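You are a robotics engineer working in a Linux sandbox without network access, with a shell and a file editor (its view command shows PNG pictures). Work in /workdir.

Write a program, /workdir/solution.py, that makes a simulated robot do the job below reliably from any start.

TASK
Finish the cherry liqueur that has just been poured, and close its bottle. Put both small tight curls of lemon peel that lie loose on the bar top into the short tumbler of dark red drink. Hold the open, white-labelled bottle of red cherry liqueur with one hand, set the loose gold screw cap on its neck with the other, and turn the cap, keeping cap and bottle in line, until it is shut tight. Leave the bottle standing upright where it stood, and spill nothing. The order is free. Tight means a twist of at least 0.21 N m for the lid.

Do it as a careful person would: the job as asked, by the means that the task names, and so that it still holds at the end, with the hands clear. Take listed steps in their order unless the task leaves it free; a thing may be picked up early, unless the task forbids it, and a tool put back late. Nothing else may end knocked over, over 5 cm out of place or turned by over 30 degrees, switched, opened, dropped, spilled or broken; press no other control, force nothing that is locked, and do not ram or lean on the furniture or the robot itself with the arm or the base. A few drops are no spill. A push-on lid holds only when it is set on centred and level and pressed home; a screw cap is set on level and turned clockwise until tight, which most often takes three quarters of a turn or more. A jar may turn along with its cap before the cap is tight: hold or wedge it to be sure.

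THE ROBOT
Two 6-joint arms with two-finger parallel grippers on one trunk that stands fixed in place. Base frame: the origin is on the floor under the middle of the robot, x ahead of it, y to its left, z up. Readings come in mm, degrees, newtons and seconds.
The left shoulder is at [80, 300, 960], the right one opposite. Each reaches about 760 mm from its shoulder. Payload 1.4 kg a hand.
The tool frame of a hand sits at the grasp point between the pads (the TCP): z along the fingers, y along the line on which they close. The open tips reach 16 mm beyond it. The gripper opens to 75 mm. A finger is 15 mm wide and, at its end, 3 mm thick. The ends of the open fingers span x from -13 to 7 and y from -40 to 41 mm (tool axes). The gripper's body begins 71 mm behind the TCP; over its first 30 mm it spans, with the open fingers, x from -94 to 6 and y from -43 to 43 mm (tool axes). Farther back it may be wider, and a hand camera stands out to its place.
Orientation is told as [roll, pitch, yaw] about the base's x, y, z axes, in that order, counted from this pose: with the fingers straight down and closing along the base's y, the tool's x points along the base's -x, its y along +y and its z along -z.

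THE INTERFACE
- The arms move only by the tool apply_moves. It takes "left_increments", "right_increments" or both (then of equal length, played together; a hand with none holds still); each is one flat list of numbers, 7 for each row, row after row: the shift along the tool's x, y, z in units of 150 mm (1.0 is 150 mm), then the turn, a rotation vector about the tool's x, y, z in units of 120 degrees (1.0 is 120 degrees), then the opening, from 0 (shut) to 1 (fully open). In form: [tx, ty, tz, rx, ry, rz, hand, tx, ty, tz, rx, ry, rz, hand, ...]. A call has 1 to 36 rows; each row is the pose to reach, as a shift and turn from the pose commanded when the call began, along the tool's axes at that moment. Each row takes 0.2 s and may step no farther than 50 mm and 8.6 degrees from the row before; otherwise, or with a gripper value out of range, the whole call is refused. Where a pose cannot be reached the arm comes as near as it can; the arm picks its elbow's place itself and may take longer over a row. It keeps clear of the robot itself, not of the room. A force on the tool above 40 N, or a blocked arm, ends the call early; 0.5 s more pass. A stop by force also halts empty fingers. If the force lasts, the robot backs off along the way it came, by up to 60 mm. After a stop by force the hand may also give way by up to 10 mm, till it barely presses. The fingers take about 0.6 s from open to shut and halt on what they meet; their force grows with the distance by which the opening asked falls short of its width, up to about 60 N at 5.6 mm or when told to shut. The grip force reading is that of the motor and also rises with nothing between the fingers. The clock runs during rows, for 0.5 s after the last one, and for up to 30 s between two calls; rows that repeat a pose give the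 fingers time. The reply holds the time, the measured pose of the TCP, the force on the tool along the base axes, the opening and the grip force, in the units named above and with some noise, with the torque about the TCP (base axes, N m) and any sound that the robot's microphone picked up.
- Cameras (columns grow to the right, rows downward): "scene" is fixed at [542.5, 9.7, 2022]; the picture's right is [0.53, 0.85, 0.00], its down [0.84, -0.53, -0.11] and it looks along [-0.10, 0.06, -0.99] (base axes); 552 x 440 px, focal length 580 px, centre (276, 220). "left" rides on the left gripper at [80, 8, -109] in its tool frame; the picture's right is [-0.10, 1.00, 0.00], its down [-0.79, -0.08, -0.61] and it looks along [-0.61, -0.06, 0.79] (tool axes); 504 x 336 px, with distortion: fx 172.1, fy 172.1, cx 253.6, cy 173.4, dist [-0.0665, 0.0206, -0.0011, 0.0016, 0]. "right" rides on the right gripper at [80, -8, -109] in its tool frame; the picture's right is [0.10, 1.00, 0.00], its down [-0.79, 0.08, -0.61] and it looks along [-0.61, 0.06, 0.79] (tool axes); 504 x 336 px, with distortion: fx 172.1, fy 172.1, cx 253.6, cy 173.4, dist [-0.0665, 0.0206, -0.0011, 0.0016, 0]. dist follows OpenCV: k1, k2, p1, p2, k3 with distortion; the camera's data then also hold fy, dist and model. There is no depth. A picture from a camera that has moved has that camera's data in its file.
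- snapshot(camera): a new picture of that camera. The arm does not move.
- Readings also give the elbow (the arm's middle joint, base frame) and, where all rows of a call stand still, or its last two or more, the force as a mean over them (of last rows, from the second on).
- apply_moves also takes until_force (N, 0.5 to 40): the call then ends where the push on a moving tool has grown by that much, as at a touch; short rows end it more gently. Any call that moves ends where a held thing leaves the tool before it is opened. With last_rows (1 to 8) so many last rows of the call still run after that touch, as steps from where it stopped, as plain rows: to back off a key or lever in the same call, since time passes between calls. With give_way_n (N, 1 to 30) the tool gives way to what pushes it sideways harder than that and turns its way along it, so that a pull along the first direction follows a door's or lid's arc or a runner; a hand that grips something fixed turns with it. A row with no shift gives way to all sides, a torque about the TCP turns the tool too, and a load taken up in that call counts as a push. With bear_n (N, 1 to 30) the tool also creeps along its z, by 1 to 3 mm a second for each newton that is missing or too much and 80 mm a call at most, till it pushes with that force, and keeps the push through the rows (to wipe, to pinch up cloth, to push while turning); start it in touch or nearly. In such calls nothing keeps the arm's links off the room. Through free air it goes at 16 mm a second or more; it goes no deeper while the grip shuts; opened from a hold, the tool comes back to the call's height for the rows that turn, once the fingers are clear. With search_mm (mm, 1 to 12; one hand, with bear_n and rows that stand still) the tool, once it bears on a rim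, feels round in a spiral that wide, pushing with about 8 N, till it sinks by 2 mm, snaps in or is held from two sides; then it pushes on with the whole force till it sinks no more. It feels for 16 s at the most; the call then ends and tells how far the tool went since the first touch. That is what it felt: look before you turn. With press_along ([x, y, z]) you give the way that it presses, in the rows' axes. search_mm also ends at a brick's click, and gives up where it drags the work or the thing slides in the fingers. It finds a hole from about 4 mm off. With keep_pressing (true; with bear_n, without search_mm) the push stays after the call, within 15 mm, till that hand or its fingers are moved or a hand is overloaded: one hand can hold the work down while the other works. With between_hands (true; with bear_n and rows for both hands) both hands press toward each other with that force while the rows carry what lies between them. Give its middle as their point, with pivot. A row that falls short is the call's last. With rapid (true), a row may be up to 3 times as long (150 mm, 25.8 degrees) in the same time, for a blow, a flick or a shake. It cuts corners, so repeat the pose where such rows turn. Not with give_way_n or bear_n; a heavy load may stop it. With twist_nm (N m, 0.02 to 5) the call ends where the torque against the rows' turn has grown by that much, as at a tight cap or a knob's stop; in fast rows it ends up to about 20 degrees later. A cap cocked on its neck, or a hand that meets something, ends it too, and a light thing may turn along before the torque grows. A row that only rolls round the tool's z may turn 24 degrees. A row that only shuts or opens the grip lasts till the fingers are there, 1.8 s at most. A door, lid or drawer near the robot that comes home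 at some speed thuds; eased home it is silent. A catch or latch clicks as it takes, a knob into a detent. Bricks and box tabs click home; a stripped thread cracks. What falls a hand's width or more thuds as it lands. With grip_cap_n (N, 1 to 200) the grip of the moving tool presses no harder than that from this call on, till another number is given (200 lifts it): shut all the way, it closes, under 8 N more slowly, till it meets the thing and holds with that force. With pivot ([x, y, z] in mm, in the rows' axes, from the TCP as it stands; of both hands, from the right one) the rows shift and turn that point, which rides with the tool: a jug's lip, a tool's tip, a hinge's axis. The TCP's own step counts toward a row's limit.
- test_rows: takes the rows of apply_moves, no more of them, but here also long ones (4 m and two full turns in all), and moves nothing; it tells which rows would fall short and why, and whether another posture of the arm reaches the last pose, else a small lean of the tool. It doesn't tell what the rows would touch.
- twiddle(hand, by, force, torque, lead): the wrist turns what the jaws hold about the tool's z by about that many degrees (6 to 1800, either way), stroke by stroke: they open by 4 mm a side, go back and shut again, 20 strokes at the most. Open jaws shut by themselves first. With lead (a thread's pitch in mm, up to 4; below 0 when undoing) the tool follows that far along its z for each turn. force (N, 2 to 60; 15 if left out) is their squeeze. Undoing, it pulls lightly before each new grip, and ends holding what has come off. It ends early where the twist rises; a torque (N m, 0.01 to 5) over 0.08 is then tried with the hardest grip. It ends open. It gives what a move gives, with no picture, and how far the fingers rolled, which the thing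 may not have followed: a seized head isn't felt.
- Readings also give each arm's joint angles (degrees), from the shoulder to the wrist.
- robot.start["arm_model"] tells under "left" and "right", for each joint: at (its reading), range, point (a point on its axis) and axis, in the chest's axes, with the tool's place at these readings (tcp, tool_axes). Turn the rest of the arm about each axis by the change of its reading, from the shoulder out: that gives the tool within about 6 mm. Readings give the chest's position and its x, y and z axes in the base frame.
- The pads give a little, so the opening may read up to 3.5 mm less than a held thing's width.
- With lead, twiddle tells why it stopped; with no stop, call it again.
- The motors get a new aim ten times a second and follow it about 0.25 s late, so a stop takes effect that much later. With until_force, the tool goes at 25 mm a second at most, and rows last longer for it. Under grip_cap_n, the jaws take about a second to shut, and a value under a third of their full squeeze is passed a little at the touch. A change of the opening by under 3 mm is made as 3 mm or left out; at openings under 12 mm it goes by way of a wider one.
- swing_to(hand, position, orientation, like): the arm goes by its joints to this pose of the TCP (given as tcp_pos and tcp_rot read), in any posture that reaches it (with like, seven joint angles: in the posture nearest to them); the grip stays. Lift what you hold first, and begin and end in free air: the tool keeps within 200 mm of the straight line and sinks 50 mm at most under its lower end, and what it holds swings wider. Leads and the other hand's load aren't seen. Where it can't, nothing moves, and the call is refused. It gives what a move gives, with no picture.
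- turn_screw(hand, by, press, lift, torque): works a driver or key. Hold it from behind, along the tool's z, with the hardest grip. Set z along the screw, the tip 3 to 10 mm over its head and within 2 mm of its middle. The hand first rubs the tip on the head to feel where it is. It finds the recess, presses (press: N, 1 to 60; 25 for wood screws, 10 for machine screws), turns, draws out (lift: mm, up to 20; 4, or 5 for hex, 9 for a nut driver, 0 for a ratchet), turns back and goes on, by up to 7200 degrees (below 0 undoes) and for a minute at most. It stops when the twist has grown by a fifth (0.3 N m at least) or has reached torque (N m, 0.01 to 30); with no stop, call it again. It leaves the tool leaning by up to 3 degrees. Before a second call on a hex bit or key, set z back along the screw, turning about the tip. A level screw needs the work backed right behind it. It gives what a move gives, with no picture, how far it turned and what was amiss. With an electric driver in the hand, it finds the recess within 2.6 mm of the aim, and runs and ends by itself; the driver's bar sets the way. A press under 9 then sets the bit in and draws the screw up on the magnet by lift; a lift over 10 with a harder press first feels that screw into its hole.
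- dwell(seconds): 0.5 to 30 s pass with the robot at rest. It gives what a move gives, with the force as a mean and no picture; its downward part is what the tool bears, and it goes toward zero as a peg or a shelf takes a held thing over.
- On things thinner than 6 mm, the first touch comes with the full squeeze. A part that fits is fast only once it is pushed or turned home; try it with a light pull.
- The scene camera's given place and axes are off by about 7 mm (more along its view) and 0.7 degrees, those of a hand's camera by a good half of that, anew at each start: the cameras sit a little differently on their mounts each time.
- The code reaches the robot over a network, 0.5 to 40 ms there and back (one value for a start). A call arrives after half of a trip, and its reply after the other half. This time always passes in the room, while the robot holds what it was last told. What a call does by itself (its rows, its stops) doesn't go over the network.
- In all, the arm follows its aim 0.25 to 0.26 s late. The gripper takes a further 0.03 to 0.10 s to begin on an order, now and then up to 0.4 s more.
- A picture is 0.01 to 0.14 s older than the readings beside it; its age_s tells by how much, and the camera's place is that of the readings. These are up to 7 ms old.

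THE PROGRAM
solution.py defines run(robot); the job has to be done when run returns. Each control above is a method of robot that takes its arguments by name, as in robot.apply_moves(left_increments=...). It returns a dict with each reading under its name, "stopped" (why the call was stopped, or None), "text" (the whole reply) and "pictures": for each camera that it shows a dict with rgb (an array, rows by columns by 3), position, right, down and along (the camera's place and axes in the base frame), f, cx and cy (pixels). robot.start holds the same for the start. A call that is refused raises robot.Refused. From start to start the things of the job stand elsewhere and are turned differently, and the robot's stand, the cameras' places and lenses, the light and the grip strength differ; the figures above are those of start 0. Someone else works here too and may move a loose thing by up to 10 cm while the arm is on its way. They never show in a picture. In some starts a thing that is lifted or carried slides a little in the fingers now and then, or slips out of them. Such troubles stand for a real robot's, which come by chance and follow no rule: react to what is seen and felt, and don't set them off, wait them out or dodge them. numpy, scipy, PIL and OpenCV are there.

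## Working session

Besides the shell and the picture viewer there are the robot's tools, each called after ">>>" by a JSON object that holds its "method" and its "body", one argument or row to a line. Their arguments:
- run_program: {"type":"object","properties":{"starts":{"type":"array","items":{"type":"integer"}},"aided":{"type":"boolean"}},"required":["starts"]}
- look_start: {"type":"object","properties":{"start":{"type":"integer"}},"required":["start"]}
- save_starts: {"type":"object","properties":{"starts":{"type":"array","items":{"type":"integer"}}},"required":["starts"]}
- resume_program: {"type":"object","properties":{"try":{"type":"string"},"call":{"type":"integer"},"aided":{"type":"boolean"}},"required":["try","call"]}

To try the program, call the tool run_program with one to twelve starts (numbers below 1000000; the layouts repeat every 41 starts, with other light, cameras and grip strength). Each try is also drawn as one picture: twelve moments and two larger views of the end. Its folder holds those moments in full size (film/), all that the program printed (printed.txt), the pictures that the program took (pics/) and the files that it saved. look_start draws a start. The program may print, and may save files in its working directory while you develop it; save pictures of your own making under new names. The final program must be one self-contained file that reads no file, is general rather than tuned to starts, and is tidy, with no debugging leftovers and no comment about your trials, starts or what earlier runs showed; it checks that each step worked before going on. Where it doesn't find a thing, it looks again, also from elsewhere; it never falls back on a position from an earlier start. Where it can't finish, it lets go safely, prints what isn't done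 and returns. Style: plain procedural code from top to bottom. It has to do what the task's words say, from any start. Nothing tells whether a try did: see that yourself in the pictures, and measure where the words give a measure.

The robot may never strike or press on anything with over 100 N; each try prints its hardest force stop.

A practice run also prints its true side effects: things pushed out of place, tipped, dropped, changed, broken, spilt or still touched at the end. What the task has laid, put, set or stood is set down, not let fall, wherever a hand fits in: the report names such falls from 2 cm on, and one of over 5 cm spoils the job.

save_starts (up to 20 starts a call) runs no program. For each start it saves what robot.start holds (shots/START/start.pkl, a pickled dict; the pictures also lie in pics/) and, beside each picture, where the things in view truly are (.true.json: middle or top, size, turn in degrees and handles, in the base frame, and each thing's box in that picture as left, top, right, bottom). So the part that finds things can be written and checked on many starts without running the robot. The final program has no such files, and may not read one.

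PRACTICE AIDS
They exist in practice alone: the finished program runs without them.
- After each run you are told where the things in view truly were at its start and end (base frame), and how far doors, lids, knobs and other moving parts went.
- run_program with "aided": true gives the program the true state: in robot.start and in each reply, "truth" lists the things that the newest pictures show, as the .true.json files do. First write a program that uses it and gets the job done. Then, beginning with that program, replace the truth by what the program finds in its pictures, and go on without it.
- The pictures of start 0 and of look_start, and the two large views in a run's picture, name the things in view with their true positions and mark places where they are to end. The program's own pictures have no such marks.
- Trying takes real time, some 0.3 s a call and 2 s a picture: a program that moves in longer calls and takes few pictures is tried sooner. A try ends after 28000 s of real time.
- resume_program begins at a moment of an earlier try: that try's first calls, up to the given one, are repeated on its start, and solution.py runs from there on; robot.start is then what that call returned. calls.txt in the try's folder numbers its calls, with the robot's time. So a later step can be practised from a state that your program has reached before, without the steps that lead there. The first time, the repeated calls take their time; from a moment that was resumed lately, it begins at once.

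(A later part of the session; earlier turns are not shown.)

```bash
cd /workdir/dev; ls; cat mk.sh; wc -l p[0-9]_*.py; cat p1_base.py
```

```text
all.pkl
cal.pkl
calv.pkl
cam.py
data.py
dbg.py
e1.py
e10.py
e11.py
e12.py
e13.py
e2.py
e3.py
e4.py
e5.py
e6.py
e7.py
e8.py
e9.py
ends.pkl
fake.py
fing.pkl
fshift.pkl
kin.py
lib.py
logs.py
mk.sh
mock.py
mont.py
mot.py
o1.txt
o2.txt
p1_base.py
p2_camera.py
p3_travel.py
p4_calib.py
p5_find.py
p6_plan.py
p7_look.py
p8_act.py
t1.py
t10.py
t11.py
t12.py
t13.py
t14.py
t15.py
t16.py
t17.py
t18.py
t19.py
t2.py
t20.py
t21.py
t22.py
t23.py
t24.py
t25.py
t26.py
t27.py
t28.py
t29.py
t3.py
t30.py
t31.py
t32.py
t4.py
t5.py
t6.py
t7.py
t8.py
t9.py
#!/bin/sh
cd /workdir/dev; cat p[0-9]_*.py > lib.py; cat lib.py "$@" > ../solution.py
  358 p1_base.py
   72 p2_camera.py
  107 p3_travel.py
  122 p4_calib.py
  171 p5_find.py
  197 p6_plan.py
  108 p7_look.py
  142 p8_act.py
 1277 total
"""Put two lemon curls into the tumbler and screw the cap onto the liqueur bottle.

Lengths are in mm, angles in degrees, places in the robot's base frame.
"""
import cv2
import numpy as np
from scipy.optimize import least_squares
from scipy.spatial.transform import Rotation

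# The robot.
HANDS = ("left", "right")
CAMERAS = HANDS + ("scene",)
SIDE = {"left": 1.0, "right": -1.0}
OTHER = {"left": "right", "right": "left"}
JOINT_LOW = np.array([-140.0, -65, 22, -84, 10, -112])
JOINT_HIGH = np.array([160.0, 112, 168, 84, 170, 112])
FINGERS_DOWN = np.diag([-1.0, 1.0, -1.0])
WRIST_TO_TCP = np.array([44.0, 0.0, 166.25])
FULL_OPENING = 75.0
CAMERA_PLACE = np.array([80.0, 8.0, -109.0])
CAMERA_TILT = 37.7
# Edges of the left gripper as its camera sees them: both ends, and the way from dark to light.
FINGER_EDGES = np.array([[[8.9, 37.5, -50], [8.9, 37.5, -5], [0, -1, 0]],
                         [[8.9, 56.7, -50], [8.9, 44.6, -22], [0, 1, 0]],
                         [[8.9, 40.4, -14], [8.9, 39.9, 8], [0, 1, 0]],
                         [[-36.7, 37.5, -30], [-10.2, 37.5, 10], [0, -1, 0]]])
BODY_EDGE = np.array([[[-0.5, -17, -71], [-0.5, 0, -71], [-0.7, 0, 0.7]]])
GRIPPER_EDGES = np.vstack([FINGER_EDGES, FINGER_EDGES * [1, -1, 1], BODY_EDGE, BODY_EDGE])
GRIPPER_MIDDLE = np.array([0.0, 0.0, -35.0])
DITHER = np.array([0.5, 1.1, -1.3, 1.2, 0.7, 0.7])
# Likely size and mean of a hand camera's errors: its arm's six joint offsets, the TCP's
# error in the first posture, and the camera's shift and turn on its mount.
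ERROR_SPREAD = np.array([0.4, 0.25, 0.3, 2.3, 1.5, 2.3, 1.6, 1.6, 1.6, 1.9, 2.1, 3.8, 0.32, 0.2, 0.2])
ERROR_MEAN = np.array([0, 0, 0, 0, 0, 0, -1.0, 0, 0, 0, -0.5, 0.8, 0.5, 0, 0])

# The bar and the things on it. Profiles are (height over the bar, radius).
BAR_Z = 920.0
STRIP_DEPTH = 280.0
BOTTLE_PROFILE = np.array([[0, 36], [105, 36], [120, 34.5], [135, 30], [160, 20.5],
                           [182, 13.5], [195, 12.5], [253, 12.5]])
BOTTLE_HEIGHT = 253.0
TUMBLER_PROFILE = np.array([[0, 36.5], [92, 38.5]])
TUMBLER_HEIGHT = 92.0
DRINK_HEIGHT = 26.5
CAP_RADIUS = 16.0
CAP_HEIGHT = 22.0
CURL_RADIUS = 8.0
UP = np.array([0.0, 0.0, 1.0])

# Grips: the point of the tool where the thing sits, and how wide the fingers open for it.
PINCH_POINT = np.array([1.0, 0.0, 9.0])
CAP_POINT = np.array([0.0, 0.0, 2.0])
NECK_POINT = np.array([0.0, 0.0, 4.0])
CURL_OPENING = 44.0
CAP_OPENING = 54.0
NECK_OPENING = 60.0
NECK_GRIP_HEIGHT = 190.0
SEATED_HEIGHT = 249.0      # of the cap's middle, before it is turned
HOVER_HEIGHT = 277.0
CARRY_LIFT = 14.0
# For each thing the squeeze in N, and the least and greatest width of a good grip.
GRIPS = {"curl": (10, 6, 36), "cap": (20, 26, 35), "bottle": (50, 18, 30)}

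# Poses for the survey (see front_pose), and for a close look: the camera's distance,
# the slope of its line of sight, and how far under the picture's middle the thing lies.
SURVEY = ((-70, 190, 45, 50, 15), (0, 150, -15, 25, -30), (130, 290, 30, 38, 15),
          (210, 250, -15, 45, -20), (200, 150, 15, 40, 0), (90, 150, 20, 70, 0))
LOOKS = {"bottle": (260, 24, 14), "tumbler": (230, 35, 20), "small": (170, 45, 18)}

arms = {}    # per hand: commanded joints, opening, calibration
world = {}   # the robot, its last reply, the bar's edge and the things found


# ---------------------------------------------------------------- kinematics

def turn(axis, angle):
    """Rotation matrices about axis 0, 1 or 2."""
    angle = np.radians(angle)
    matrix = np.zeros(np.shape(angle) + (3, 3))
    i, j = (axis + 1) % 3, (axis + 2) % 3
    matrix[..., axis, axis] = 1
    matrix[..., i, i] = matrix[..., j, j] = np.cos(angle)
    matrix[..., j, i] = np.sin(angle)
    matrix[..., i, j] = -np.sin(angle)
    return matrix


def aim(yaw, pitch, roll=0.0):
    """Tool axes with the fingers raised by pitch from straight down, toward yaw."""
    return turn(2, yaw) @ turn(1, -np.asarray(pitch)) @ FINGERS_DOWN @ turn(2, roll)


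def rotation_vector(matrix):
    return Rotation.from_matrix(matrix).as_rotvec(degrees=True)


def heading(vector):
    return np.degrees(np.arctan2(vector[..., 1], vector[..., 0]))


def direction(angle):
    return turn(2, angle)[..., 0]


def length(vector):
    return np.linalg.norm(vector, axis=-1)


def at_height(place, height):
    """The point over place at this height over the bar."""
    return np.asarray(place) * [1, 1, 0] + UP * (BAR_Z + np.asarray(height)[..., None])


def arm_base(hand):
    return np.array([60.0, 300.0 * SIDE[hand], 960.0]) + arms[hand]["shift"]


def bearing(hand, place):
    return heading(place - arm_base(hand))


def chain(hand, joints):
    """TCP, tool axes and centres of the links' bulk for joint angles (..., 6)."""
    q = np.moveaxis(joints, -1, 0)
    swing = turn(2, -SIDE[hand] * q[0])
    shoulder = arm_base(hand) + 20 * swing[..., 0]
    elbow = shoulder + 264 * (swing @ turn(1, q[1]))[..., 2]
    forearm = swing @ turn(1, q[1] + q[2])
    crank = elbow - 60 * forearm[..., 0]
    knuckle = crank + 245 * forearm[..., 2]
    link = swing @ turn(1, q[1] + q[2] + q[3])
    wrist = knuckle + 74 * link[..., 2]
    axes = link @ turn(0, SIDE[hand] * (90 - q[4])) @ turn(2, -SIDE[hand] * q[5])
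    bulk = [shoulder + (elbow - shoulder) * k for k in (0.55, 0.78, 1)]
    bulk += [crank + (knuckle - crank) * k for k in np.linspace(0, 1, 6)]
    bulk += [(knuckle + wrist) / 2, wrist, wrist - 55 * link[..., 0]]
    return wrist + axes @ WRIST_TO_TCP, axes, np.stack(bulk, -2)


def tool_pose(hand, joints):
    return chain(hand, joints)[:2]


def solve_joints(hand, place, axes):
    """Joint angles for tool poses; NaN where the arm is too short."""
    wrist = place - axes @ WRIST_TO_TCP - arm_base(hand)
    swing = heading(wrist)
    local = turn(2, -swing) @ axes
    bend = -np.degrees(np.arcsin(np.clip(local[..., 1, 2], -1, 1)))
    pitch = (np.degrees(np.arctan2(local[..., 0, 2], local[..., 2, 2])) + 60) % 360 - 60
    roll = heading((turn(0, -bend) @ turn(1, -pitch) @ local)[..., 0])
    out = length(wrist[..., :2]) - 20 - 74 * np.sin(np.radians(pitch))
    high = wrist[..., 2] - 74 * np.cos(np.radians(pitch))
    forearm = np.hypot(245, 60)
    cosine = (out ** 2 + high ** 2 - 264 ** 2 - forearm ** 2) / (2 * 264 * forearm)
    fold = np.arccos(np.where(np.abs(cosine) <= 1, cosine, np.nan))
    shoulder = np.degrees(np.arctan2(out, high)
                          - np.arctan2(forearm * np.sin(fold), 264 + forearm * cosine))
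    elbow = np.degrees(fold + np.arctan2(60, 245))
    side = SIDE[hand]
    return np.stack([-side * swing, shoulder, elbow, pitch - shoulder - elbow,
                     90 - side * bend, -side * roll], -1)


def in_range(hand, joints):
    read = joints - arms[hand]["offset"]
    return ((read >= JOINT_LOW) & (read <= JOINT_HIGH)).all(-1)


def flex(joints):
    """How far the joints give under the arm's own weight, unseen by the motors."""
    upper, fore, link = np.moveaxis(np.radians(np.cumsum(joints[..., 1:4], -1)), -1, 0)
    bend, none = np.radians(joints[..., 4]), np.zeros_like(link)
    return np.stack([none, 0.21 * np.sin(upper) + 0.05 * np.sin(fore), 0.21 * np.sin(fore),
                     0.5 * np.sin(link), -0.28 * np.cos(bend) * np.cos(link), none], -1)


def motor_pose(hand, joints):
    """The tool's pose as the robot reckons it for these joint angles."""
    return tool_pose(hand, joints - flex(joints))


def read_joints(hand):
    """The joints' angles but for their offsets, from the TCP reading, which is finer than their own."""
    reply = world["reply"]
    axes = Rotation.from_euler("xyz", reply[hand + "_tcp_rot"], degrees=True).as_matrix()
    joints = solve_joints(hand, reply[hand + "_tcp_pos"] + arms[hand]["shift"], axes @ FINGERS_DOWN)
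    coarse = np.delete(reply[hand + "_joint angles"], 2)
    joints = joints if np.abs(joints - coarse).max() < 1 else coarse
    return joints + flex(joints)


def true_joints(hand):
    return read_joints(hand) + arms[hand]["offset"]


def true_pose(hand):
    return tool_pose(hand, true_joints(hand))


def aimed_joints(hand):
    return arms[hand]["command"] + arms[hand]["offset"]


# ----------------------------------------------------------------- clearance

def finger_points(opening):
    """Points on the outline of both fingers, in tool axes."""
    points = []
    for z, top in ((15, -4), (6, -10), (-4, -18), (-17, -29), (-30, -41), (-44, -59), (-58, -92)):
        thickness = 3 + (15 - z) * 0.27
        for side in (-1, 1):
            inner, outer = side * opening / 2, side * (opening / 2 + thickness)
            points += [[6, inner, z], [6, outer, z], [top, inner, z],
                       [(top + 6) / 2, (inner + outer) / 2, z]]
    return np.array(points)


def arm_spheres(hand, joints, opening):
    """Centres and radii of spheres that stand for the arm; the fingers come first."""
    place, axes, bulk = chain(hand, joints)
    fingers = finger_points(opening)
    body = [[x, y, z, 8] for x in (-86, -58, -30, -2) for y in (-35, -12, 12, 35) for z in (-72, -93)]
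    body += [[-44, 0, z, 33] for z in (-110, -135)]
    body += [[x, 0, -114, 7] for x in (5, 25, 45, 62)] + [[83, 8 * SIDE[hand], -112, 19]]
    body = np.array(body, float)
    local = np.vstack([fingers, body[:, :3]])
    centres = place[..., None, :] + local @ np.swapaxes(axes, -1, -2)
    radii = np.concatenate([np.zeros(len(fingers)), body[:, 3], np.full(bulk.shape[-2], 40.0)])
    return np.concatenate([centres, bulk], -2), radii


def corner_distance(a, b):
    """Signed distance to the quadrant a < 0, b < 0."""
    return np.hypot(np.maximum(a, 0), np.maximum(b, 0)) + np.minimum(np.maximum(a, b), 0)


def depth_on_bar(place):
    return place @ direction(world["bar_heading"]) - world["bar_edge"]


def thing_distance(name, place, points):
    radial = length(points[..., :2] - place[:2])
    height = points[..., 2] - BAR_Z
    if name == "bottle":
        return corner_distance(radial - np.interp(height, *BOTTLE_PROFILE.T), height - BOTTLE_HEIGHT - 4)
    if name == "tumbler":
        wall = np.abs(radial - np.interp(height, *TUMBLER_PROFILE.T)) - 1.5
        return np.minimum(corner_distance(wall, height - TUMBLER_HEIGHT),
                          corner_distance(radial - 35, height - DRINK_HEIGHT))
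    return corner_distance(radial - CAP_RADIUS, height - CAP_HEIGHT)


def clearance(hand, joints, opening, ignore=(), things=None, partner=None):
    """Least distance of the arm from the room, the things and the other arm.

    ignore names things to leave out; "bar" in it lets the fingers alone touch the bar.
    partner gives the other arm's joints in place of its present ones.
    """
    points, radii = arm_spheres(hand, joints, opening)
    depth, height = depth_on_bar(points), points[..., 2] - BAR_Z
    gap = corner_distance(-depth, height)
    if "bar" in ignore:
        gap[..., radii == 0] = np.inf
    gap = np.minimum(gap, corner_distance(world["free_depth"] - depth, height - 310))
    gap = np.minimum(gap, corner_distance(points[..., 0] - 205, height + 10))
    gap = np.minimum(gap, length(points[..., :2]) - 70)
    for name, place in (world["things"] if things is None else things).items():
        if name not in ignore:
            gap = np.minimum(gap, thing_distance(name, place, points))
    gap = (gap - radii).min(-1)
    other = OTHER[hand]
    if other not in ignore:
        theirs, their_radii = arm_spheres(other, aimed_joints(other) if partner is None else partner,
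                                          arms[other]["opening"])
        square = (points ** 2).sum(-1)[..., None] + (theirs ** 2).sum(-1) - 2 * points @ theirs.T
        apart = (np.sqrt(np.maximum(square, 0)) - their_radii).min(-1) - radii
        gap = np.minimum(gap, apart.min(-1) - 10)
    return gap


# -------------------------------------------------------------------- motion

def spaced(hand, path, step):
    """The joint path after its first point, cut into rows of at most step."""
    rows = []
    for start, end in zip(path[:-1], path[1:]):
        places, axes = tool_pose(hand, np.linspace(start, end, 9))
        turned = length(rotation_vector(np.swapaxes(axes[:-1], 1, 2) @ axes[1:])).max()
        count = 8 * max(length(np.diff(places, axis=0)).max() / step, turned / 7.5)
        rows += list(np.linspace(start, end, int(count) + 2)[1:])
    return np.array(rows)


def follow(hand, path, step=40.0, **options):
    """Move through true joint angles. Returns the reason if the move was stopped."""
    arm = arms[hand]
    if not np.isfinite(path).all():
        return "out of reach"
    rows = spaced(hand, np.vstack([arm["command"], np.asarray(path) - arm["offset"]]), step)
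    for first in range(0, len(rows), 36):
        part = rows[first:first + 36]
        origin, frame = motor_pose(hand, arm["command"])
        places, axes = motor_pose(hand, part)
        increments = np.column_stack([(places - origin) @ frame / 150,
                                      rotation_vector(frame.T @ axes) / 120,
                                      np.full(len(part), arm["asked"] / FULL_OPENING)])
        world["reply"] = world["robot"].apply_moves(
            **{hand + "_increments": increments.ravel().tolist()}, **options)
        arm["command"] = part[-1]
        if world["reply"]["stopped"] or "out of reach" in world["reply"]["text"]:
            arm["command"] = read_joints(hand)
            return world["reply"]["stopped"] or "out of reach"
    return None


def shake(hand, joints, size=1.0):
    """Rock the joints about their aim, less and less, so that friction lets them settle there."""
    swings = size * np.linspace(1.3, 0.3, 14) * (-1) ** np.arange(14)
    return follow(hand, joints + np.append(swings, 0)[:, None] * DITHER)


def settle(hand, joints, tolerance=1.5):
    """Bring the arm truly to joints, making up for its friction and sag."""
    goal, target = tool_pose(hand, joints)[0], joints
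    for _ in range(3):
        stopped = shake(hand, target)
        if stopped or length(true_pose(hand)[0] - goal) < tolerance:
            return stopped
        target = target + np.clip(joints - true_joints(hand), -1, 1)
    return None


def straight(hand, place, axes=None):
    """Joint path that takes the TCP to place on a straight line."""
    origin, frame = tool_pose(hand, aimed_joints(hand))
    swing = np.zeros(3) if axes is None else rotation_vector(frame.T @ axes)
    share = np.linspace(0, 1, 2 + int(max(length(place - origin) / 25, length(swing) / 7)))[1:, None]
    return solve_joints(hand, origin + share * (place - origin),
                        frame @ Rotation.from_rotvec(share * swing, degrees=True).as_matrix())


def set_grip(hand, opening, force=None):
    """Open or shut the fingers and return the width that they reach."""
    arms[hand]["asked"] = opening
    follow(hand, [aimed_joints(hand)], **({} if force is None else {"grip_cap_n": force}))
    arms[hand]["opening"] = world["reply"][hand + "_gripper_width"]
    return arms[hand]["opening"]


def begin(robot):
    world.update(robot=robot, reply=robot.start, things={}, free_depth=0.0,
                 errors={camera: ERROR_MEAN * (camera in HANDS) for camera in CAMERAS})
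    for hand in HANDS:
        arms[hand] = {"offset": np.zeros(6), "shift": np.zeros(3),
                      "asked": FULL_OPENING, "opening": FULL_OPENING, "load": None, "way_out": None}
        arms[hand]["command"] = arms[hand]["first_joints"] = read_joints(hand)
        arms[hand]["first_place"] = true_pose(hand)[0]
```

```bash
cd /workdir/dev; cat p2_*.py p3_*.py
```

```text
# ------------------------------------------------------------------- cameras

def project(view, points):
    """Pixel columns and rows of points; NaN for those behind the camera or far off its axis."""
    local = (points - view["place"]) @ view["axes"].T
    ahead = np.where(local[..., 2] > 0.4 * length(local), local[..., 2], np.nan)
    x, y = local[..., 0] / ahead, local[..., 1] / ahead
    k1, k2, p1, p2, k3 = view["distortion"]
    square = x * x + y * y
    scale = 1 + square * (k1 + square * (k2 + square * k3))
    bent = np.stack([x * scale + 2 * p1 * x * y + p2 * (square + 2 * x * x),
                     y * scale + 2 * p2 * x * y + p1 * (square + 2 * y * y)], -1)
    return bent * np.diag(view["lens"])[:2] + view["lens"][:2, 2]


def camera_rays(view, pixels):
    """Unit rays through pixels, in the camera's axes."""
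    flat = cv2.undistortPointsIter(np.asarray(pixels, float).reshape(-1, 1, 2), view["lens"],
                                   view["distortion"], None, None, (3, 20, 1e-9)).reshape(-1, 2)
    rays = np.column_stack([flat, np.ones(len(flat))])
    return rays / length(rays)[:, None]


def sample(image, pixels):
    """The image's values at pixels; NaN outside it."""
    flat = np.nan_to_num(pixels.reshape(-1, 2), nan=-9.0).astype(np.float32)
    padded = np.pad(flat, ((0, -len(flat) % 1024), (0, 0))).reshape(-1, 1024, 2)
    values = cv2.remap(image, padded, None, cv2.INTER_LINEAR, borderValue=(np.nan,) * 4)
    return values.reshape(-1, *image.shape[2:])[:len(flat)].reshape(*pixels.shape[:-1], *image.shape[2:])


def values_at(view, image, points):
    return sample(image, project(view, points))


def balanced(rgb):
    """The picture without its colour cast; most of the room is grey."""
    tint = np.median(((rgb + 2) / (rgb[..., 1:2] + 2)).reshape(-1, 3), axis=0)
    return np.minimum(rgb * (tint.max() / tint), 255) * (tint[1] / tint.max())


def make_view(camera, picture):
    rough = np.array([picture["right"], picture["down"], picture["along"]], float)
    lens = np.array([[picture["f"], 0, picture["cx"] - 0.5],
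                     [0, picture.get("fy", picture["f"]), picture["cy"] - 0.5], [0, 0, 1]])
    view = {"camera": camera, "rgb": balanced(np.asarray(picture["rgb"], np.float32)), "lens": lens,
            "distortion": np.array(picture.get("dist", np.zeros(5)), float),
            "place": np.array(picture["position"], float),
            "axes": Rotation.from_matrix(rough).as_matrix()}
    view["shade"] = np.log(view["rgb"].mean(-1) + 12)
    return view


def find_mat(views, angles, distances, gaps):
    """Heading and distance of the bar's front edge, told by the pale mat behind the dark strip."""
    scores = np.zeros((len(angles), len(distances)))
    for row, angle in enumerate(angles):
        normal = direction(angle)
        line = (BAR_Z * UP + (distances + STRIP_DEPTH)[:, None, None] * normal
                + np.arange(-900.0, 900, 15)[:, None] * direction(angle + 90))
        steps = [values_at(view, view["shade"], line + gap * normal)
                 - values_at(view, view["shade"], line - gap * normal) for view in views for gap in gaps]
        scores[row] = np.nansum(np.clip(steps, -1, 1), axis=(0, 2))
    row, column = np.unravel_index(scores.argmax(), scores.shape)
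    return angles[row], distances[column]


def find_bar(view):
    angle, distance = find_mat([view], np.arange(-70, 70, 2.0), np.arange(170, 720, 10.0), (20, 60))
    return find_mat([view], angle + np.arange(-3, 3, 0.25), distance + np.arange(-25, 25, 1.0), (3, 6))


# ------------------------------------------------------------------ planning

def grid(*ranges):
    """All combinations of the ranges' values, one flat array for each range."""
    return [values.ravel().astype(float) for values in np.meshgrid(*ranges, indexing="ij")]


def choose(hand, paths, costs, opening, least, ample, **options):
    """Index and total cost of the best of paths (n, poses, 6), or (None, inf).

    A path must keep least clear of everything; each mm short of ample adds 1 to its cost.
    """
    usable = np.flatnonzero(in_range(hand, paths).all(-1))
    usable = usable[np.argsort(costs[usable], kind="stable")]
    best, lowest = None, np.inf
    size = max(1, 200 // paths.shape[1])
    for first in range(0, len(usable), size):
        part = usable[first:first + size]
        if costs[part[0]] >= lowest:
            break
        gaps = clearance(hand, paths[part], opening, **options).min(-1)
        totals = np.where(gaps >= least, costs[part] + np.maximum(ample - gaps, 0), np.inf)
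        if totals.min() < lowest:
            best, lowest = part[totals.argmin()], totals.min()
    return best, lowest


def route(hand, goal):
    """Joint path from the arm's pose to goal through free air, or None."""
    start, opening = aimed_joints(hand), arms[hand]["opening"]
    ends = clearance(hand, np.array([start, goal]), opening)
    random = np.random.default_rng(0)

    def span(a, b):
        return length((a - b) * [8, 7, 5, 3, 3, 1.5])

    def free(a, b, margin):
        line = np.linspace(a, b, 3 + int(span(a, b) / 14))
        need = np.minimum(ends[0] - 2 + 0.12 * span(line, start), ends[1] - 2 + 0.12 * span(line, goal))
        need = np.minimum(need, margin)
        return all((clearance(hand, line[k::3], opening) >= need[k::3]).all() for k in (1, 2, 0))

    for margin in (25, 12):
        if free(start, goal, margin):
            return [goal]
        share = random.uniform(0, 1, (500, 1))
        spread = random.uniform(0.15, 1, (500, 1)) * [25, 30, 30, 30, 35, 15]
        stops = start + share * (goal - start) + spread * random.normal(size=(500, 6))
        stops = stops[in_range(hand, stops)]
        stops = stops[clearance(hand, stops, opening) >= margin]
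        stops = stops[np.argsort(span(stops, start) + span(stops, goal))][:120]
        firsts, lasts = [], []
        for stop in stops:
            from_start, to_goal = free(start, stop, margin), free(stop, goal, margin)
            if from_start and to_goal:
                return [stop, goal]
            firsts += [stop] * from_start
            lasts += [stop] * to_goal
        pairs = sorted(([a, b] for a in firsts for b in lasts),
                       key=lambda pair: span(start, pair[0]) + span(*pair) + span(pair[1], goal))
        for a, b in pairs[:150]:
            if free(a, b, margin):
                return [a, b, goal]
    return None


def travel(hand, goal):
    """Go to goal through free air. Tells whether the arm got there."""
    path = route(hand, goal)
    if path is None:
        return False
    return follow(hand, [*np.repeat(path, 2, axis=0), goal, goal]) is None


def front_pose(hand, inward, height, yaw, pitch, roll, depth=0.0):
    """Joints for a pose in front of the bar, as like the one asked for as there is room for.

    inward, yaw and roll count toward the robot's middle, from the arm's base and the bar's normal.
    """
    normal, side = direction(world["bar_heading"]), -SIDE[hand]
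    back, shift, rise, tilt = grid(np.arange(0, 420, 20), (-60, 0, 60), (-80, -40, 0, 40), (0, 12, 24))
    places = (at_height(arm_base(hand), height + rise)
              + (depth - back - depth_on_bar(arm_base(hand)))[:, None] * normal
              + (side * (inward + shift))[:, None] * np.cross(UP, normal))
    poses = solve_joints(hand, places, aim(world["bar_heading"] + side * yaw, pitch + tilt, side * roll))
    costs = 0.1 * back + 0.15 * np.abs(shift) + 0.2 * np.abs(rise) + 0.6 * tilt
    best, _ = choose(hand, poses[:, None], costs, arms[hand]["opening"], 20, 40)
    return None if best is None else poses[best]


def park(hand):
    goal = front_pose(hand, -60, 130, 10, 25, 0, depth=-150)
    return goal is not None and travel(hand, goal)


def leave_start(hand):
    """Draw the hand back from the bar and raise it above the bar's top."""
    place, axes = tool_pose(hand, aimed_joints(hand))
    points, radii = arm_spheres(hand, aimed_joints(hand), FULL_OPENING)
    back = np.clip((depth_on_bar(points) + radii).max() + 20, 0, max(place[0] - 228, 0))
    place = place - back * direction(world["bar_heading"])
    for goal in (place, np.maximum(place, [-np.inf, -np.inf, BAR_Z + 50])):
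        path = straight(hand, goal)
        if in_range(hand, path).all():
            follow(hand, path, step=25)
```

```bash
cd /workdir/dev; cat p4_*.py p5_*.py
```

```text
# --------------------------------------------------------------- calibration

def mounted(view, errors):
    """The view with its camera's errors applied; a hand's camera is told in the tool's axes."""
    place, axes = view["mount"]
    return {**view, "place": place + errors[9:12] @ axes,
            "axes": Rotation.from_rotvec(errors[12:], degrees=True).as_matrix() @ axes}


def camera_pose(view, errors):
    """Place and axes of a view's camera, given that camera's errors."""
    own = mounted(view, errors)
    place, axes = own["place"], own["axes"]
    if view["camera"] in HANDS:
        arm = arms[view["camera"]]
        joints = np.array([view["arms"][view["camera"]], arm["first_joints"]]) + errors[:6]
        (tool, first), (frame, _) = tool_pose(view["camera"], joints)
        place, axes = arm["first_place"] + errors[6:9] + tool - first + frame @ place, axes @ frame.T
    return place, axes


def unhidden(view):
    """Mask of the pixels that the robot's arms do not cover."""
    mask = np.ones(view["shade"].shape, np.uint8)
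    for hand in HANDS:
        joints = view["arms"][hand] + arms[hand]["offset"]
        place, axes, bulk = chain(hand, joints)
        fingers = finger_points(view["openings"][hand])
        body = np.column_stack(grid((-94, 6), (-45, 45), (-62, -101, -125)))
        for part in (fingers[fingers[:, 1] < 0], fingers[fingers[:, 1] > 0], body):
            outline = project(view, place + part @ axes.T)
            outline = outline[np.isfinite(outline).all(1)].astype(np.int32)
            if len(outline) > 2:
                cv2.fillConvexPoly(mask, cv2.convexHull(outline), 0)
        if hand != view["camera"]:
            centres = np.vstack([bulk, place + axes @ [-44, 0, -125]])
            for centre, pixel in zip(centres, project(view, centres)):
                if np.isfinite(pixel).all():
                    radius = 45 * view["lens"][0, 0] / ((centre - view["place"]) @ view["axes"][2])
                    cv2.circle(mask, pixel.astype(int).tolist(), int(radius), 0, -1)
    return cv2.erode(mask, np.ones((9, 9))) > 0


def straight_edges(view):
    """For each straight edge in the view, the normal of its plane and its length in pixels."""
    grey = (255 * (view["rgb"].mean(-1) / 255) ** 0.7).astype(np.uint8)
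    ends = cv2.createLineSegmentDetector(cv2.LSD_REFINE_STD).detect(grey)[0]
    ends = np.zeros((0, 2, 2)) if ends is None else ends.reshape(-1, 2, 2)
    sizes = length(ends[:, 0] - ends[:, 1])
    keep = (sizes > 14) & (sample(view["seen"].astype(np.float32), ends.mean(1)) > 0.9)
    if not keep.any():
        return np.zeros((0, 3)), np.zeros(0)
    normals = np.cross(camera_rays(view, ends[keep, 0]), camera_rays(view, ends[keep, 1]))
    return normals / length(normals)[:, None], sizes[keep]


def find_gripper(hand, views):
    """Where the open gripper's middle lies in the axes of its own camera."""
    view = mounted(views[0], ERROR_MEAN)
    shade = cv2.GaussianBlur(np.mean([view["shade"] for view in views], 0), (0, 0), 0.7)
    first, last, lighter = np.moveaxis(GRIPPER_EDGES * [1, SIDE[hand], 1], 1, 0)
    points = np.linspace(first, last, 8)
    best = np.zeros(3)
    for step in (2.0, 0.7, 0.2):
        shifts = best + step * np.column_stack(grid(*[range(-7, 8)] * 3))
        light, dark = (values_at(view, shade, points + shifts[:, None, None] + side * lighter) for side in (0.9, -0.9))
        best = shifts[np.clip(light - dark, -0.6, 0.6).mean((1, 2)).argmax()]
    return view["axes"] @ (GRIPPER_MIDDLE + best - view["place"])


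def calibrate(views, marks, widths):
    """Fit the cameras' errors, the bar's heading and the places of marks to the views.

    The room's straight edges run along, across or upright to the bar; marks are yellow things on it.
    widths are the outlier limits of the successive rounds. Returns the marks' places.
    """
    count = len(ERROR_SPREAD)
    state = np.concatenate([world["errors"][camera] for camera in CAMERAS]
                           + [[world["bar_heading"]], marks[:, :2].ravel()])
    shared = np.arange(3 * count, len(state))
    spread = np.concatenate([ERROR_SPREAD, ERROR_SPREAD, 1.8 * ERROR_SPREAD, np.full(len(shared), 500.0)])
    expected = np.concatenate([ERROR_MEAN, ERROR_MEAN, np.zeros(count), state[shared]])

    def misfit(view, values, pairing=None):
        place, axes = camera_pose(view, values[:count])
        normals, sizes = view["edges"]
        slants = np.degrees(normals @ axes @ turn(2, values[count]))
        places = np.column_stack([values[count + 1:].reshape(-1, 2), marks[:, 2]])
        misses = project({**view, "place": place, "axes": axes}, places)[:, None] - view["blobs"][:, :2]
        if pairing is None:
            near = length(misses) * length(places - place)[:, None] / view["lens"][0, 0] < 25
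            pairing = np.abs(slants).argmin(1), near & (near.sum(1, keepdims=True) == 1)
        slants = slants[np.arange(len(slants)), pairing[0]] / np.hypot(0.4, 16 / sizes)
        misses = [slants, misses[pairing[1]].ravel()]
        if view["camera"] in HANDS:
            own = mounted(view, values[:count])
            misses.append(own["axes"] @ (GRIPPER_MIDDLE - own["place"]) - arms[view["camera"]]["gripper"])
        return np.concatenate(misses), pairing

    for width in widths:
        normal, pull = np.diag(spread ** -2), (expected - state) / spread ** 2
        for view in views:
            used = np.concatenate([count * CAMERAS.index(view["camera"]) + np.arange(count), shared])
            misses, pairing = misfit(view, state[used])
            slopes = np.nan_to_num([(misfit(view, state[used] + step, pairing)[0] - misses) / 0.01
                                    for step in 0.01 * np.eye(len(used))])
            weighted = slopes / (1 + (misses / width) ** 2) ** 2
            normal[np.ix_(used, used)] += weighted @ slopes.T
            pull[used] -= weighted @ misses
        state = state + np.linalg.solve(normal, pull)

    world["errors"] = dict(zip(CAMERAS, state[:3 * count].reshape(3, count)))
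    world["bar_heading"] = state[3 * count]
    for hand, arm in arms.items():
        arm["offset"] = world["errors"][hand][:6]
        arm["shift"] = arm["shift"] + (arm["first_place"] + world["errors"][hand][6:9]
                                       - tool_pose(hand, arm["first_joints"] + arm["offset"])[0])
    for view in views:
        view["place"], view["axes"] = camera_pose(view, world["errors"][view["camera"]])
    return np.column_stack([state[shared[1:]].reshape(-1, 2), marks[:, 2]])


# ------------------------------------------------------------ finding things

def on_plane(view, pixels, height):
    """Where the rays through pixels meet the level at this height over the bar."""
    rays = camera_rays(view, pixels) @ view["axes"]
    return view["place"] + rays * (BAR_Z + height - view["place"][2]) / np.minimum(rays[:, 2:], -1e-3)


def yellow_mask(view):
    """Yellow and golden pixels, with the white glints next to them."""
    red, green, blue = np.moveaxis(cv2.GaussianBlur(view["rgb"], (0, 0), 0.6), -1, 0)
    yellow = np.minimum(red, 1.25 * green) - blue
    mask = (yellow > 0.2 * red + 7) & (green > 0.66 * red)
    mask &= yellow > 0.25 * cv2.dilate(yellow, np.ones((5, 5)))
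    ground = cv2.medianBlur(green.astype(np.uint8), 31).astype(np.float32)
    glint = (green > 1.6 * ground + 20) & (yellow > -5) & (cv2.dilate(mask.astype(np.uint8), np.ones((7, 7))) > 0)
    return cv2.morphologyEx((mask | glint).astype(np.uint8), cv2.MORPH_CLOSE, np.ones((3, 3)))


def yellow_blobs(view):
    """Middle column and row, and size in pixels, of each yellow patch that is wholly in sight."""
    count, labels = cv2.connectedComponents(cv2.dilate(view["yellow"], None))
    hidden = np.pad(~view["seen"][1:-1, 1:-1], 1, constant_values=True)
    blobs = []
    for label in np.setdiff1d(np.arange(1, count), labels[hidden]):
        pixels = np.argwhere((labels == label) & (view["yellow"] > 0))[:, ::-1].astype(np.float32)
        if len(pixels) > 6:
            middle, sides, _ = cv2.minAreaRect(pixels)
            blobs.append([*middle, max(sides) + 1])
    return np.reshape(blobs, (-1, 3))


def in_sight(view, points):
    return sample(view["seen"].astype(np.float32), project(view, points)) > 0.9


def yellow_things(views, tolerance=9.0):
    """Places of the small yellow things on the dark strip, each with the views that show it."""
    origins, rays, owners = [], [], []
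    for index, view in enumerate(views):
        for blob in view["blobs"]:
            offset = on_plane(view, blob[:2], 9)[0] - view["place"]
            size = blob[2] * (offset @ view["axes"][2]) / view["lens"][0, 0]
            if -15 < depth_on_bar(view["place"] + offset) < STRIP_DEPTH + 30 and 11 < size < 62:
                origins.append(view["place"])
                rays.append(offset)
                owners.append(index)
    origins, rays, owners = np.reshape(origins, (-1, 3)), np.reshape(rays, (-1, 3)), np.array(owners)
    found = []
    while len(rays):
        ranges = length(rays)
        across = (np.eye(3) - rays[:, :, None] * rays[:, None] / ranges[:, None, None] ** 2)
        across = across / np.minimum(tolerance * (0.7 + ranges / 1000), 1.5 * tolerance)[:, None, None]

        def support(place):
            return length(np.einsum("nij,nj->ni", across, place - origins)) < 1

        place = max(origins + rays, key=lambda guess: support(guess).sum())
        for _ in range(3):
            near = support(place)
            misses = np.einsum("nij,nj->ni", across[near], origins[near] - place)
            place = place + np.append(np.linalg.lstsq(across[near, :, :2].reshape(-1, 2), misses.ravel())[0], 0)
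        found.append((place, np.unique(owners[near])))
        origins, rays, owners = origins[~near], rays[~near], owners[~near]
    return found


def ring(view, places, radius, height, angles):
    """Points round each of places, at angles from the side that faces the camera."""
    facing = heading(view["place"] - places)
    return at_height(places, height)[..., None, :] + radius * direction(facing[..., None] + np.asarray(angles))


def cap_likeness(views, place):
    """How much of a cap's outline the yellow thing at place fills; a curl fills about half."""
    shares = []
    for view in views:
        points = np.vstack([ring(view, place, 13, 21, np.arange(0, 360, 30)),
                            ring(view, place, 14, 9, np.arange(-75, 76, 25))])
        shares.append(np.nanmean(np.append(values_at(view, view["yellow"].astype(np.float32), points), 0)))
    return np.median(shares)


def behind_bottle(view, places):
    """Whether the bottle's body stands between the camera and each of places."""
    line = at_height(places, 15)[..., None, :]
    line = line + np.linspace(0, 1, 30)[:, None] * (view["place"] - line)
    return thing_distance("bottle", world["things"]["bottle"], line).min(-1) < 12


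def band_score(name, view, places):
    """How well the view shows the bottle's red foot or the tumbler's dark drink at places; NaN if hidden."""
    if name == "bottle":
        image, radius, height, under = view["redness"], 35.0, 9, (44, 0)
    else:
        image, radius, height, under = view["darkness"], 34.0, 20, (40, 5)
    arc = np.arange(-60, 61, 20)
    inside = values_at(view, image, ring(view, places, radius - 1, height, arc))
    flanks = values_at(view, image, ring(view, places, radius - 3, height, (-70, 70)))
    ahead = values_at(view, image, ring(view, places, *under, arc))
    beside = values_at(view, image, ring(view, places, radius + 7, height, (-80, 80)))
    front = np.clip((inside - ahead) / 0.25, -1, 1).mean(-1)
    sides = np.clip((flanks - beside) / 0.25, -1, 1)
    score = (front + np.minimum(front, sides.min(-1)) + 0.5 * np.minimum(front, sides.max(-1))) / 2.5
    if name == "bottle":
        return score
    strip = values_at(view, image, strip_places(30, STRIP_DEPTH - 15))
    darker = np.median(inside, -1) - np.median(np.append(strip[np.isfinite(strip)], 0))
    return np.where(behind_bottle(view, places), np.nan, np.minimum(score, 0.5 + darker / 0.3))


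def outline_score(name, view, places):
    """Mean strength of the picture's edges along the outline of the thing at places."""
    def side(profile, heights, angle):
        return np.concatenate([ring(view, places, np.interp(h, *profile.T), h, [angle]) for h in heights], -2)

    if name == "bottle":
        steps = [side(BOTTLE_PROFILE, np.linspace(5, 110, 12), angle) for angle in (-83, 83)]
        steps.append(ring(view, places, 35, 3, np.arange(-75, 76, 15)))
        ridges = []
    else:
        steps = [ring(view, places, 33, DRINK_HEIGHT, np.arange(0, 360, 20)),
                 ring(view, places, 33, 14.5, np.arange(-60, 61, 15))]
        ridges = [side(TUMBLER_PROFILE, np.linspace(30, 88, 8), angle) for angle in (-83, 83)]
        ridges.append(ring(view, places, 38.5, TUMBLER_HEIGHT, np.arange(0, 360, 15)))
    strengths = []
    for index, line in enumerate(steps + ridges):
        pixels = project(view, line)
        along = np.gradient(pixels, axis=-2)
        normal = 1.2 * along[..., ::-1] * [1, -1] / (length(along)[..., None] + 1e-6)
        before, on, after = (sample(view["tones"], pixels + k * normal) for k in (-1, 0, 1))
        contrast = length(after - before) if index < len(steps) else length(2 * on - before - after)
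        strengths.append(np.nan_to_num(np.minimum(contrast / 0.5, 1), nan=0.15))
    return np.concatenate(strengths, -1).mean(-1)


def find_glass(name, views, places):
    """The likeliest place of the bottle or tumbler, searched from places, and its score."""
    def band(spots):
        scores = np.array([band_score(name, view, spots) for view in views])
        return np.nansum(np.maximum(scores, -0.1), 0) / np.maximum(np.isfinite(scores).sum(0), 0.4 * len(views))

    def fit(spots):
        return band(spots) + 2 * np.mean([outline_score(name, view, spots) for view in views], 0)

    unlikely = 0.01 * np.clip(depth_on_bar(places) - STRIP_DEPTH, 0, 30)
    spots = places[np.argsort(unlikely - band(places))[:12]]
    for step in (1.5, 0.4):
        spots = spots[fit(spots).argmax()] + step * np.column_stack(grid(range(-5, 6), range(-5, 6), [0]))
    best = spots[fit(spots).argmax()]
    return best, band(best[None])[0]


def strip_places(step=7.0, deepest=STRIP_DEPTH + 55):
    normal = direction(world["bar_heading"])
    depth, across = grid(np.arange(25, deepest, step), np.arange(-650, 750, step))
    return BAR_Z * UP + (world["bar_edge"] + depth)[:, None] * normal + across[:, None] * np.cross(UP, normal)


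def prepare(view):
    """Add to a view what the searches look at."""
    view["seen"] = unhidden(view)
    view["edges"] = straight_edges(view)
    view["yellow"] = yellow_mask(view)
    view["blobs"] = yellow_blobs(view)
    rgb = np.where(view["seen"][..., None], view["rgb"], np.nan).astype(np.float32)
    view["tones"] = np.log(rgb + 12)
    view["darkness"] = -view["tones"].mean(-1)
    view["redness"] = view["tones"][..., 0] - view["tones"][..., 1] - np.maximum(view["tones"][..., 1] - view["tones"][..., 2], 0)
```

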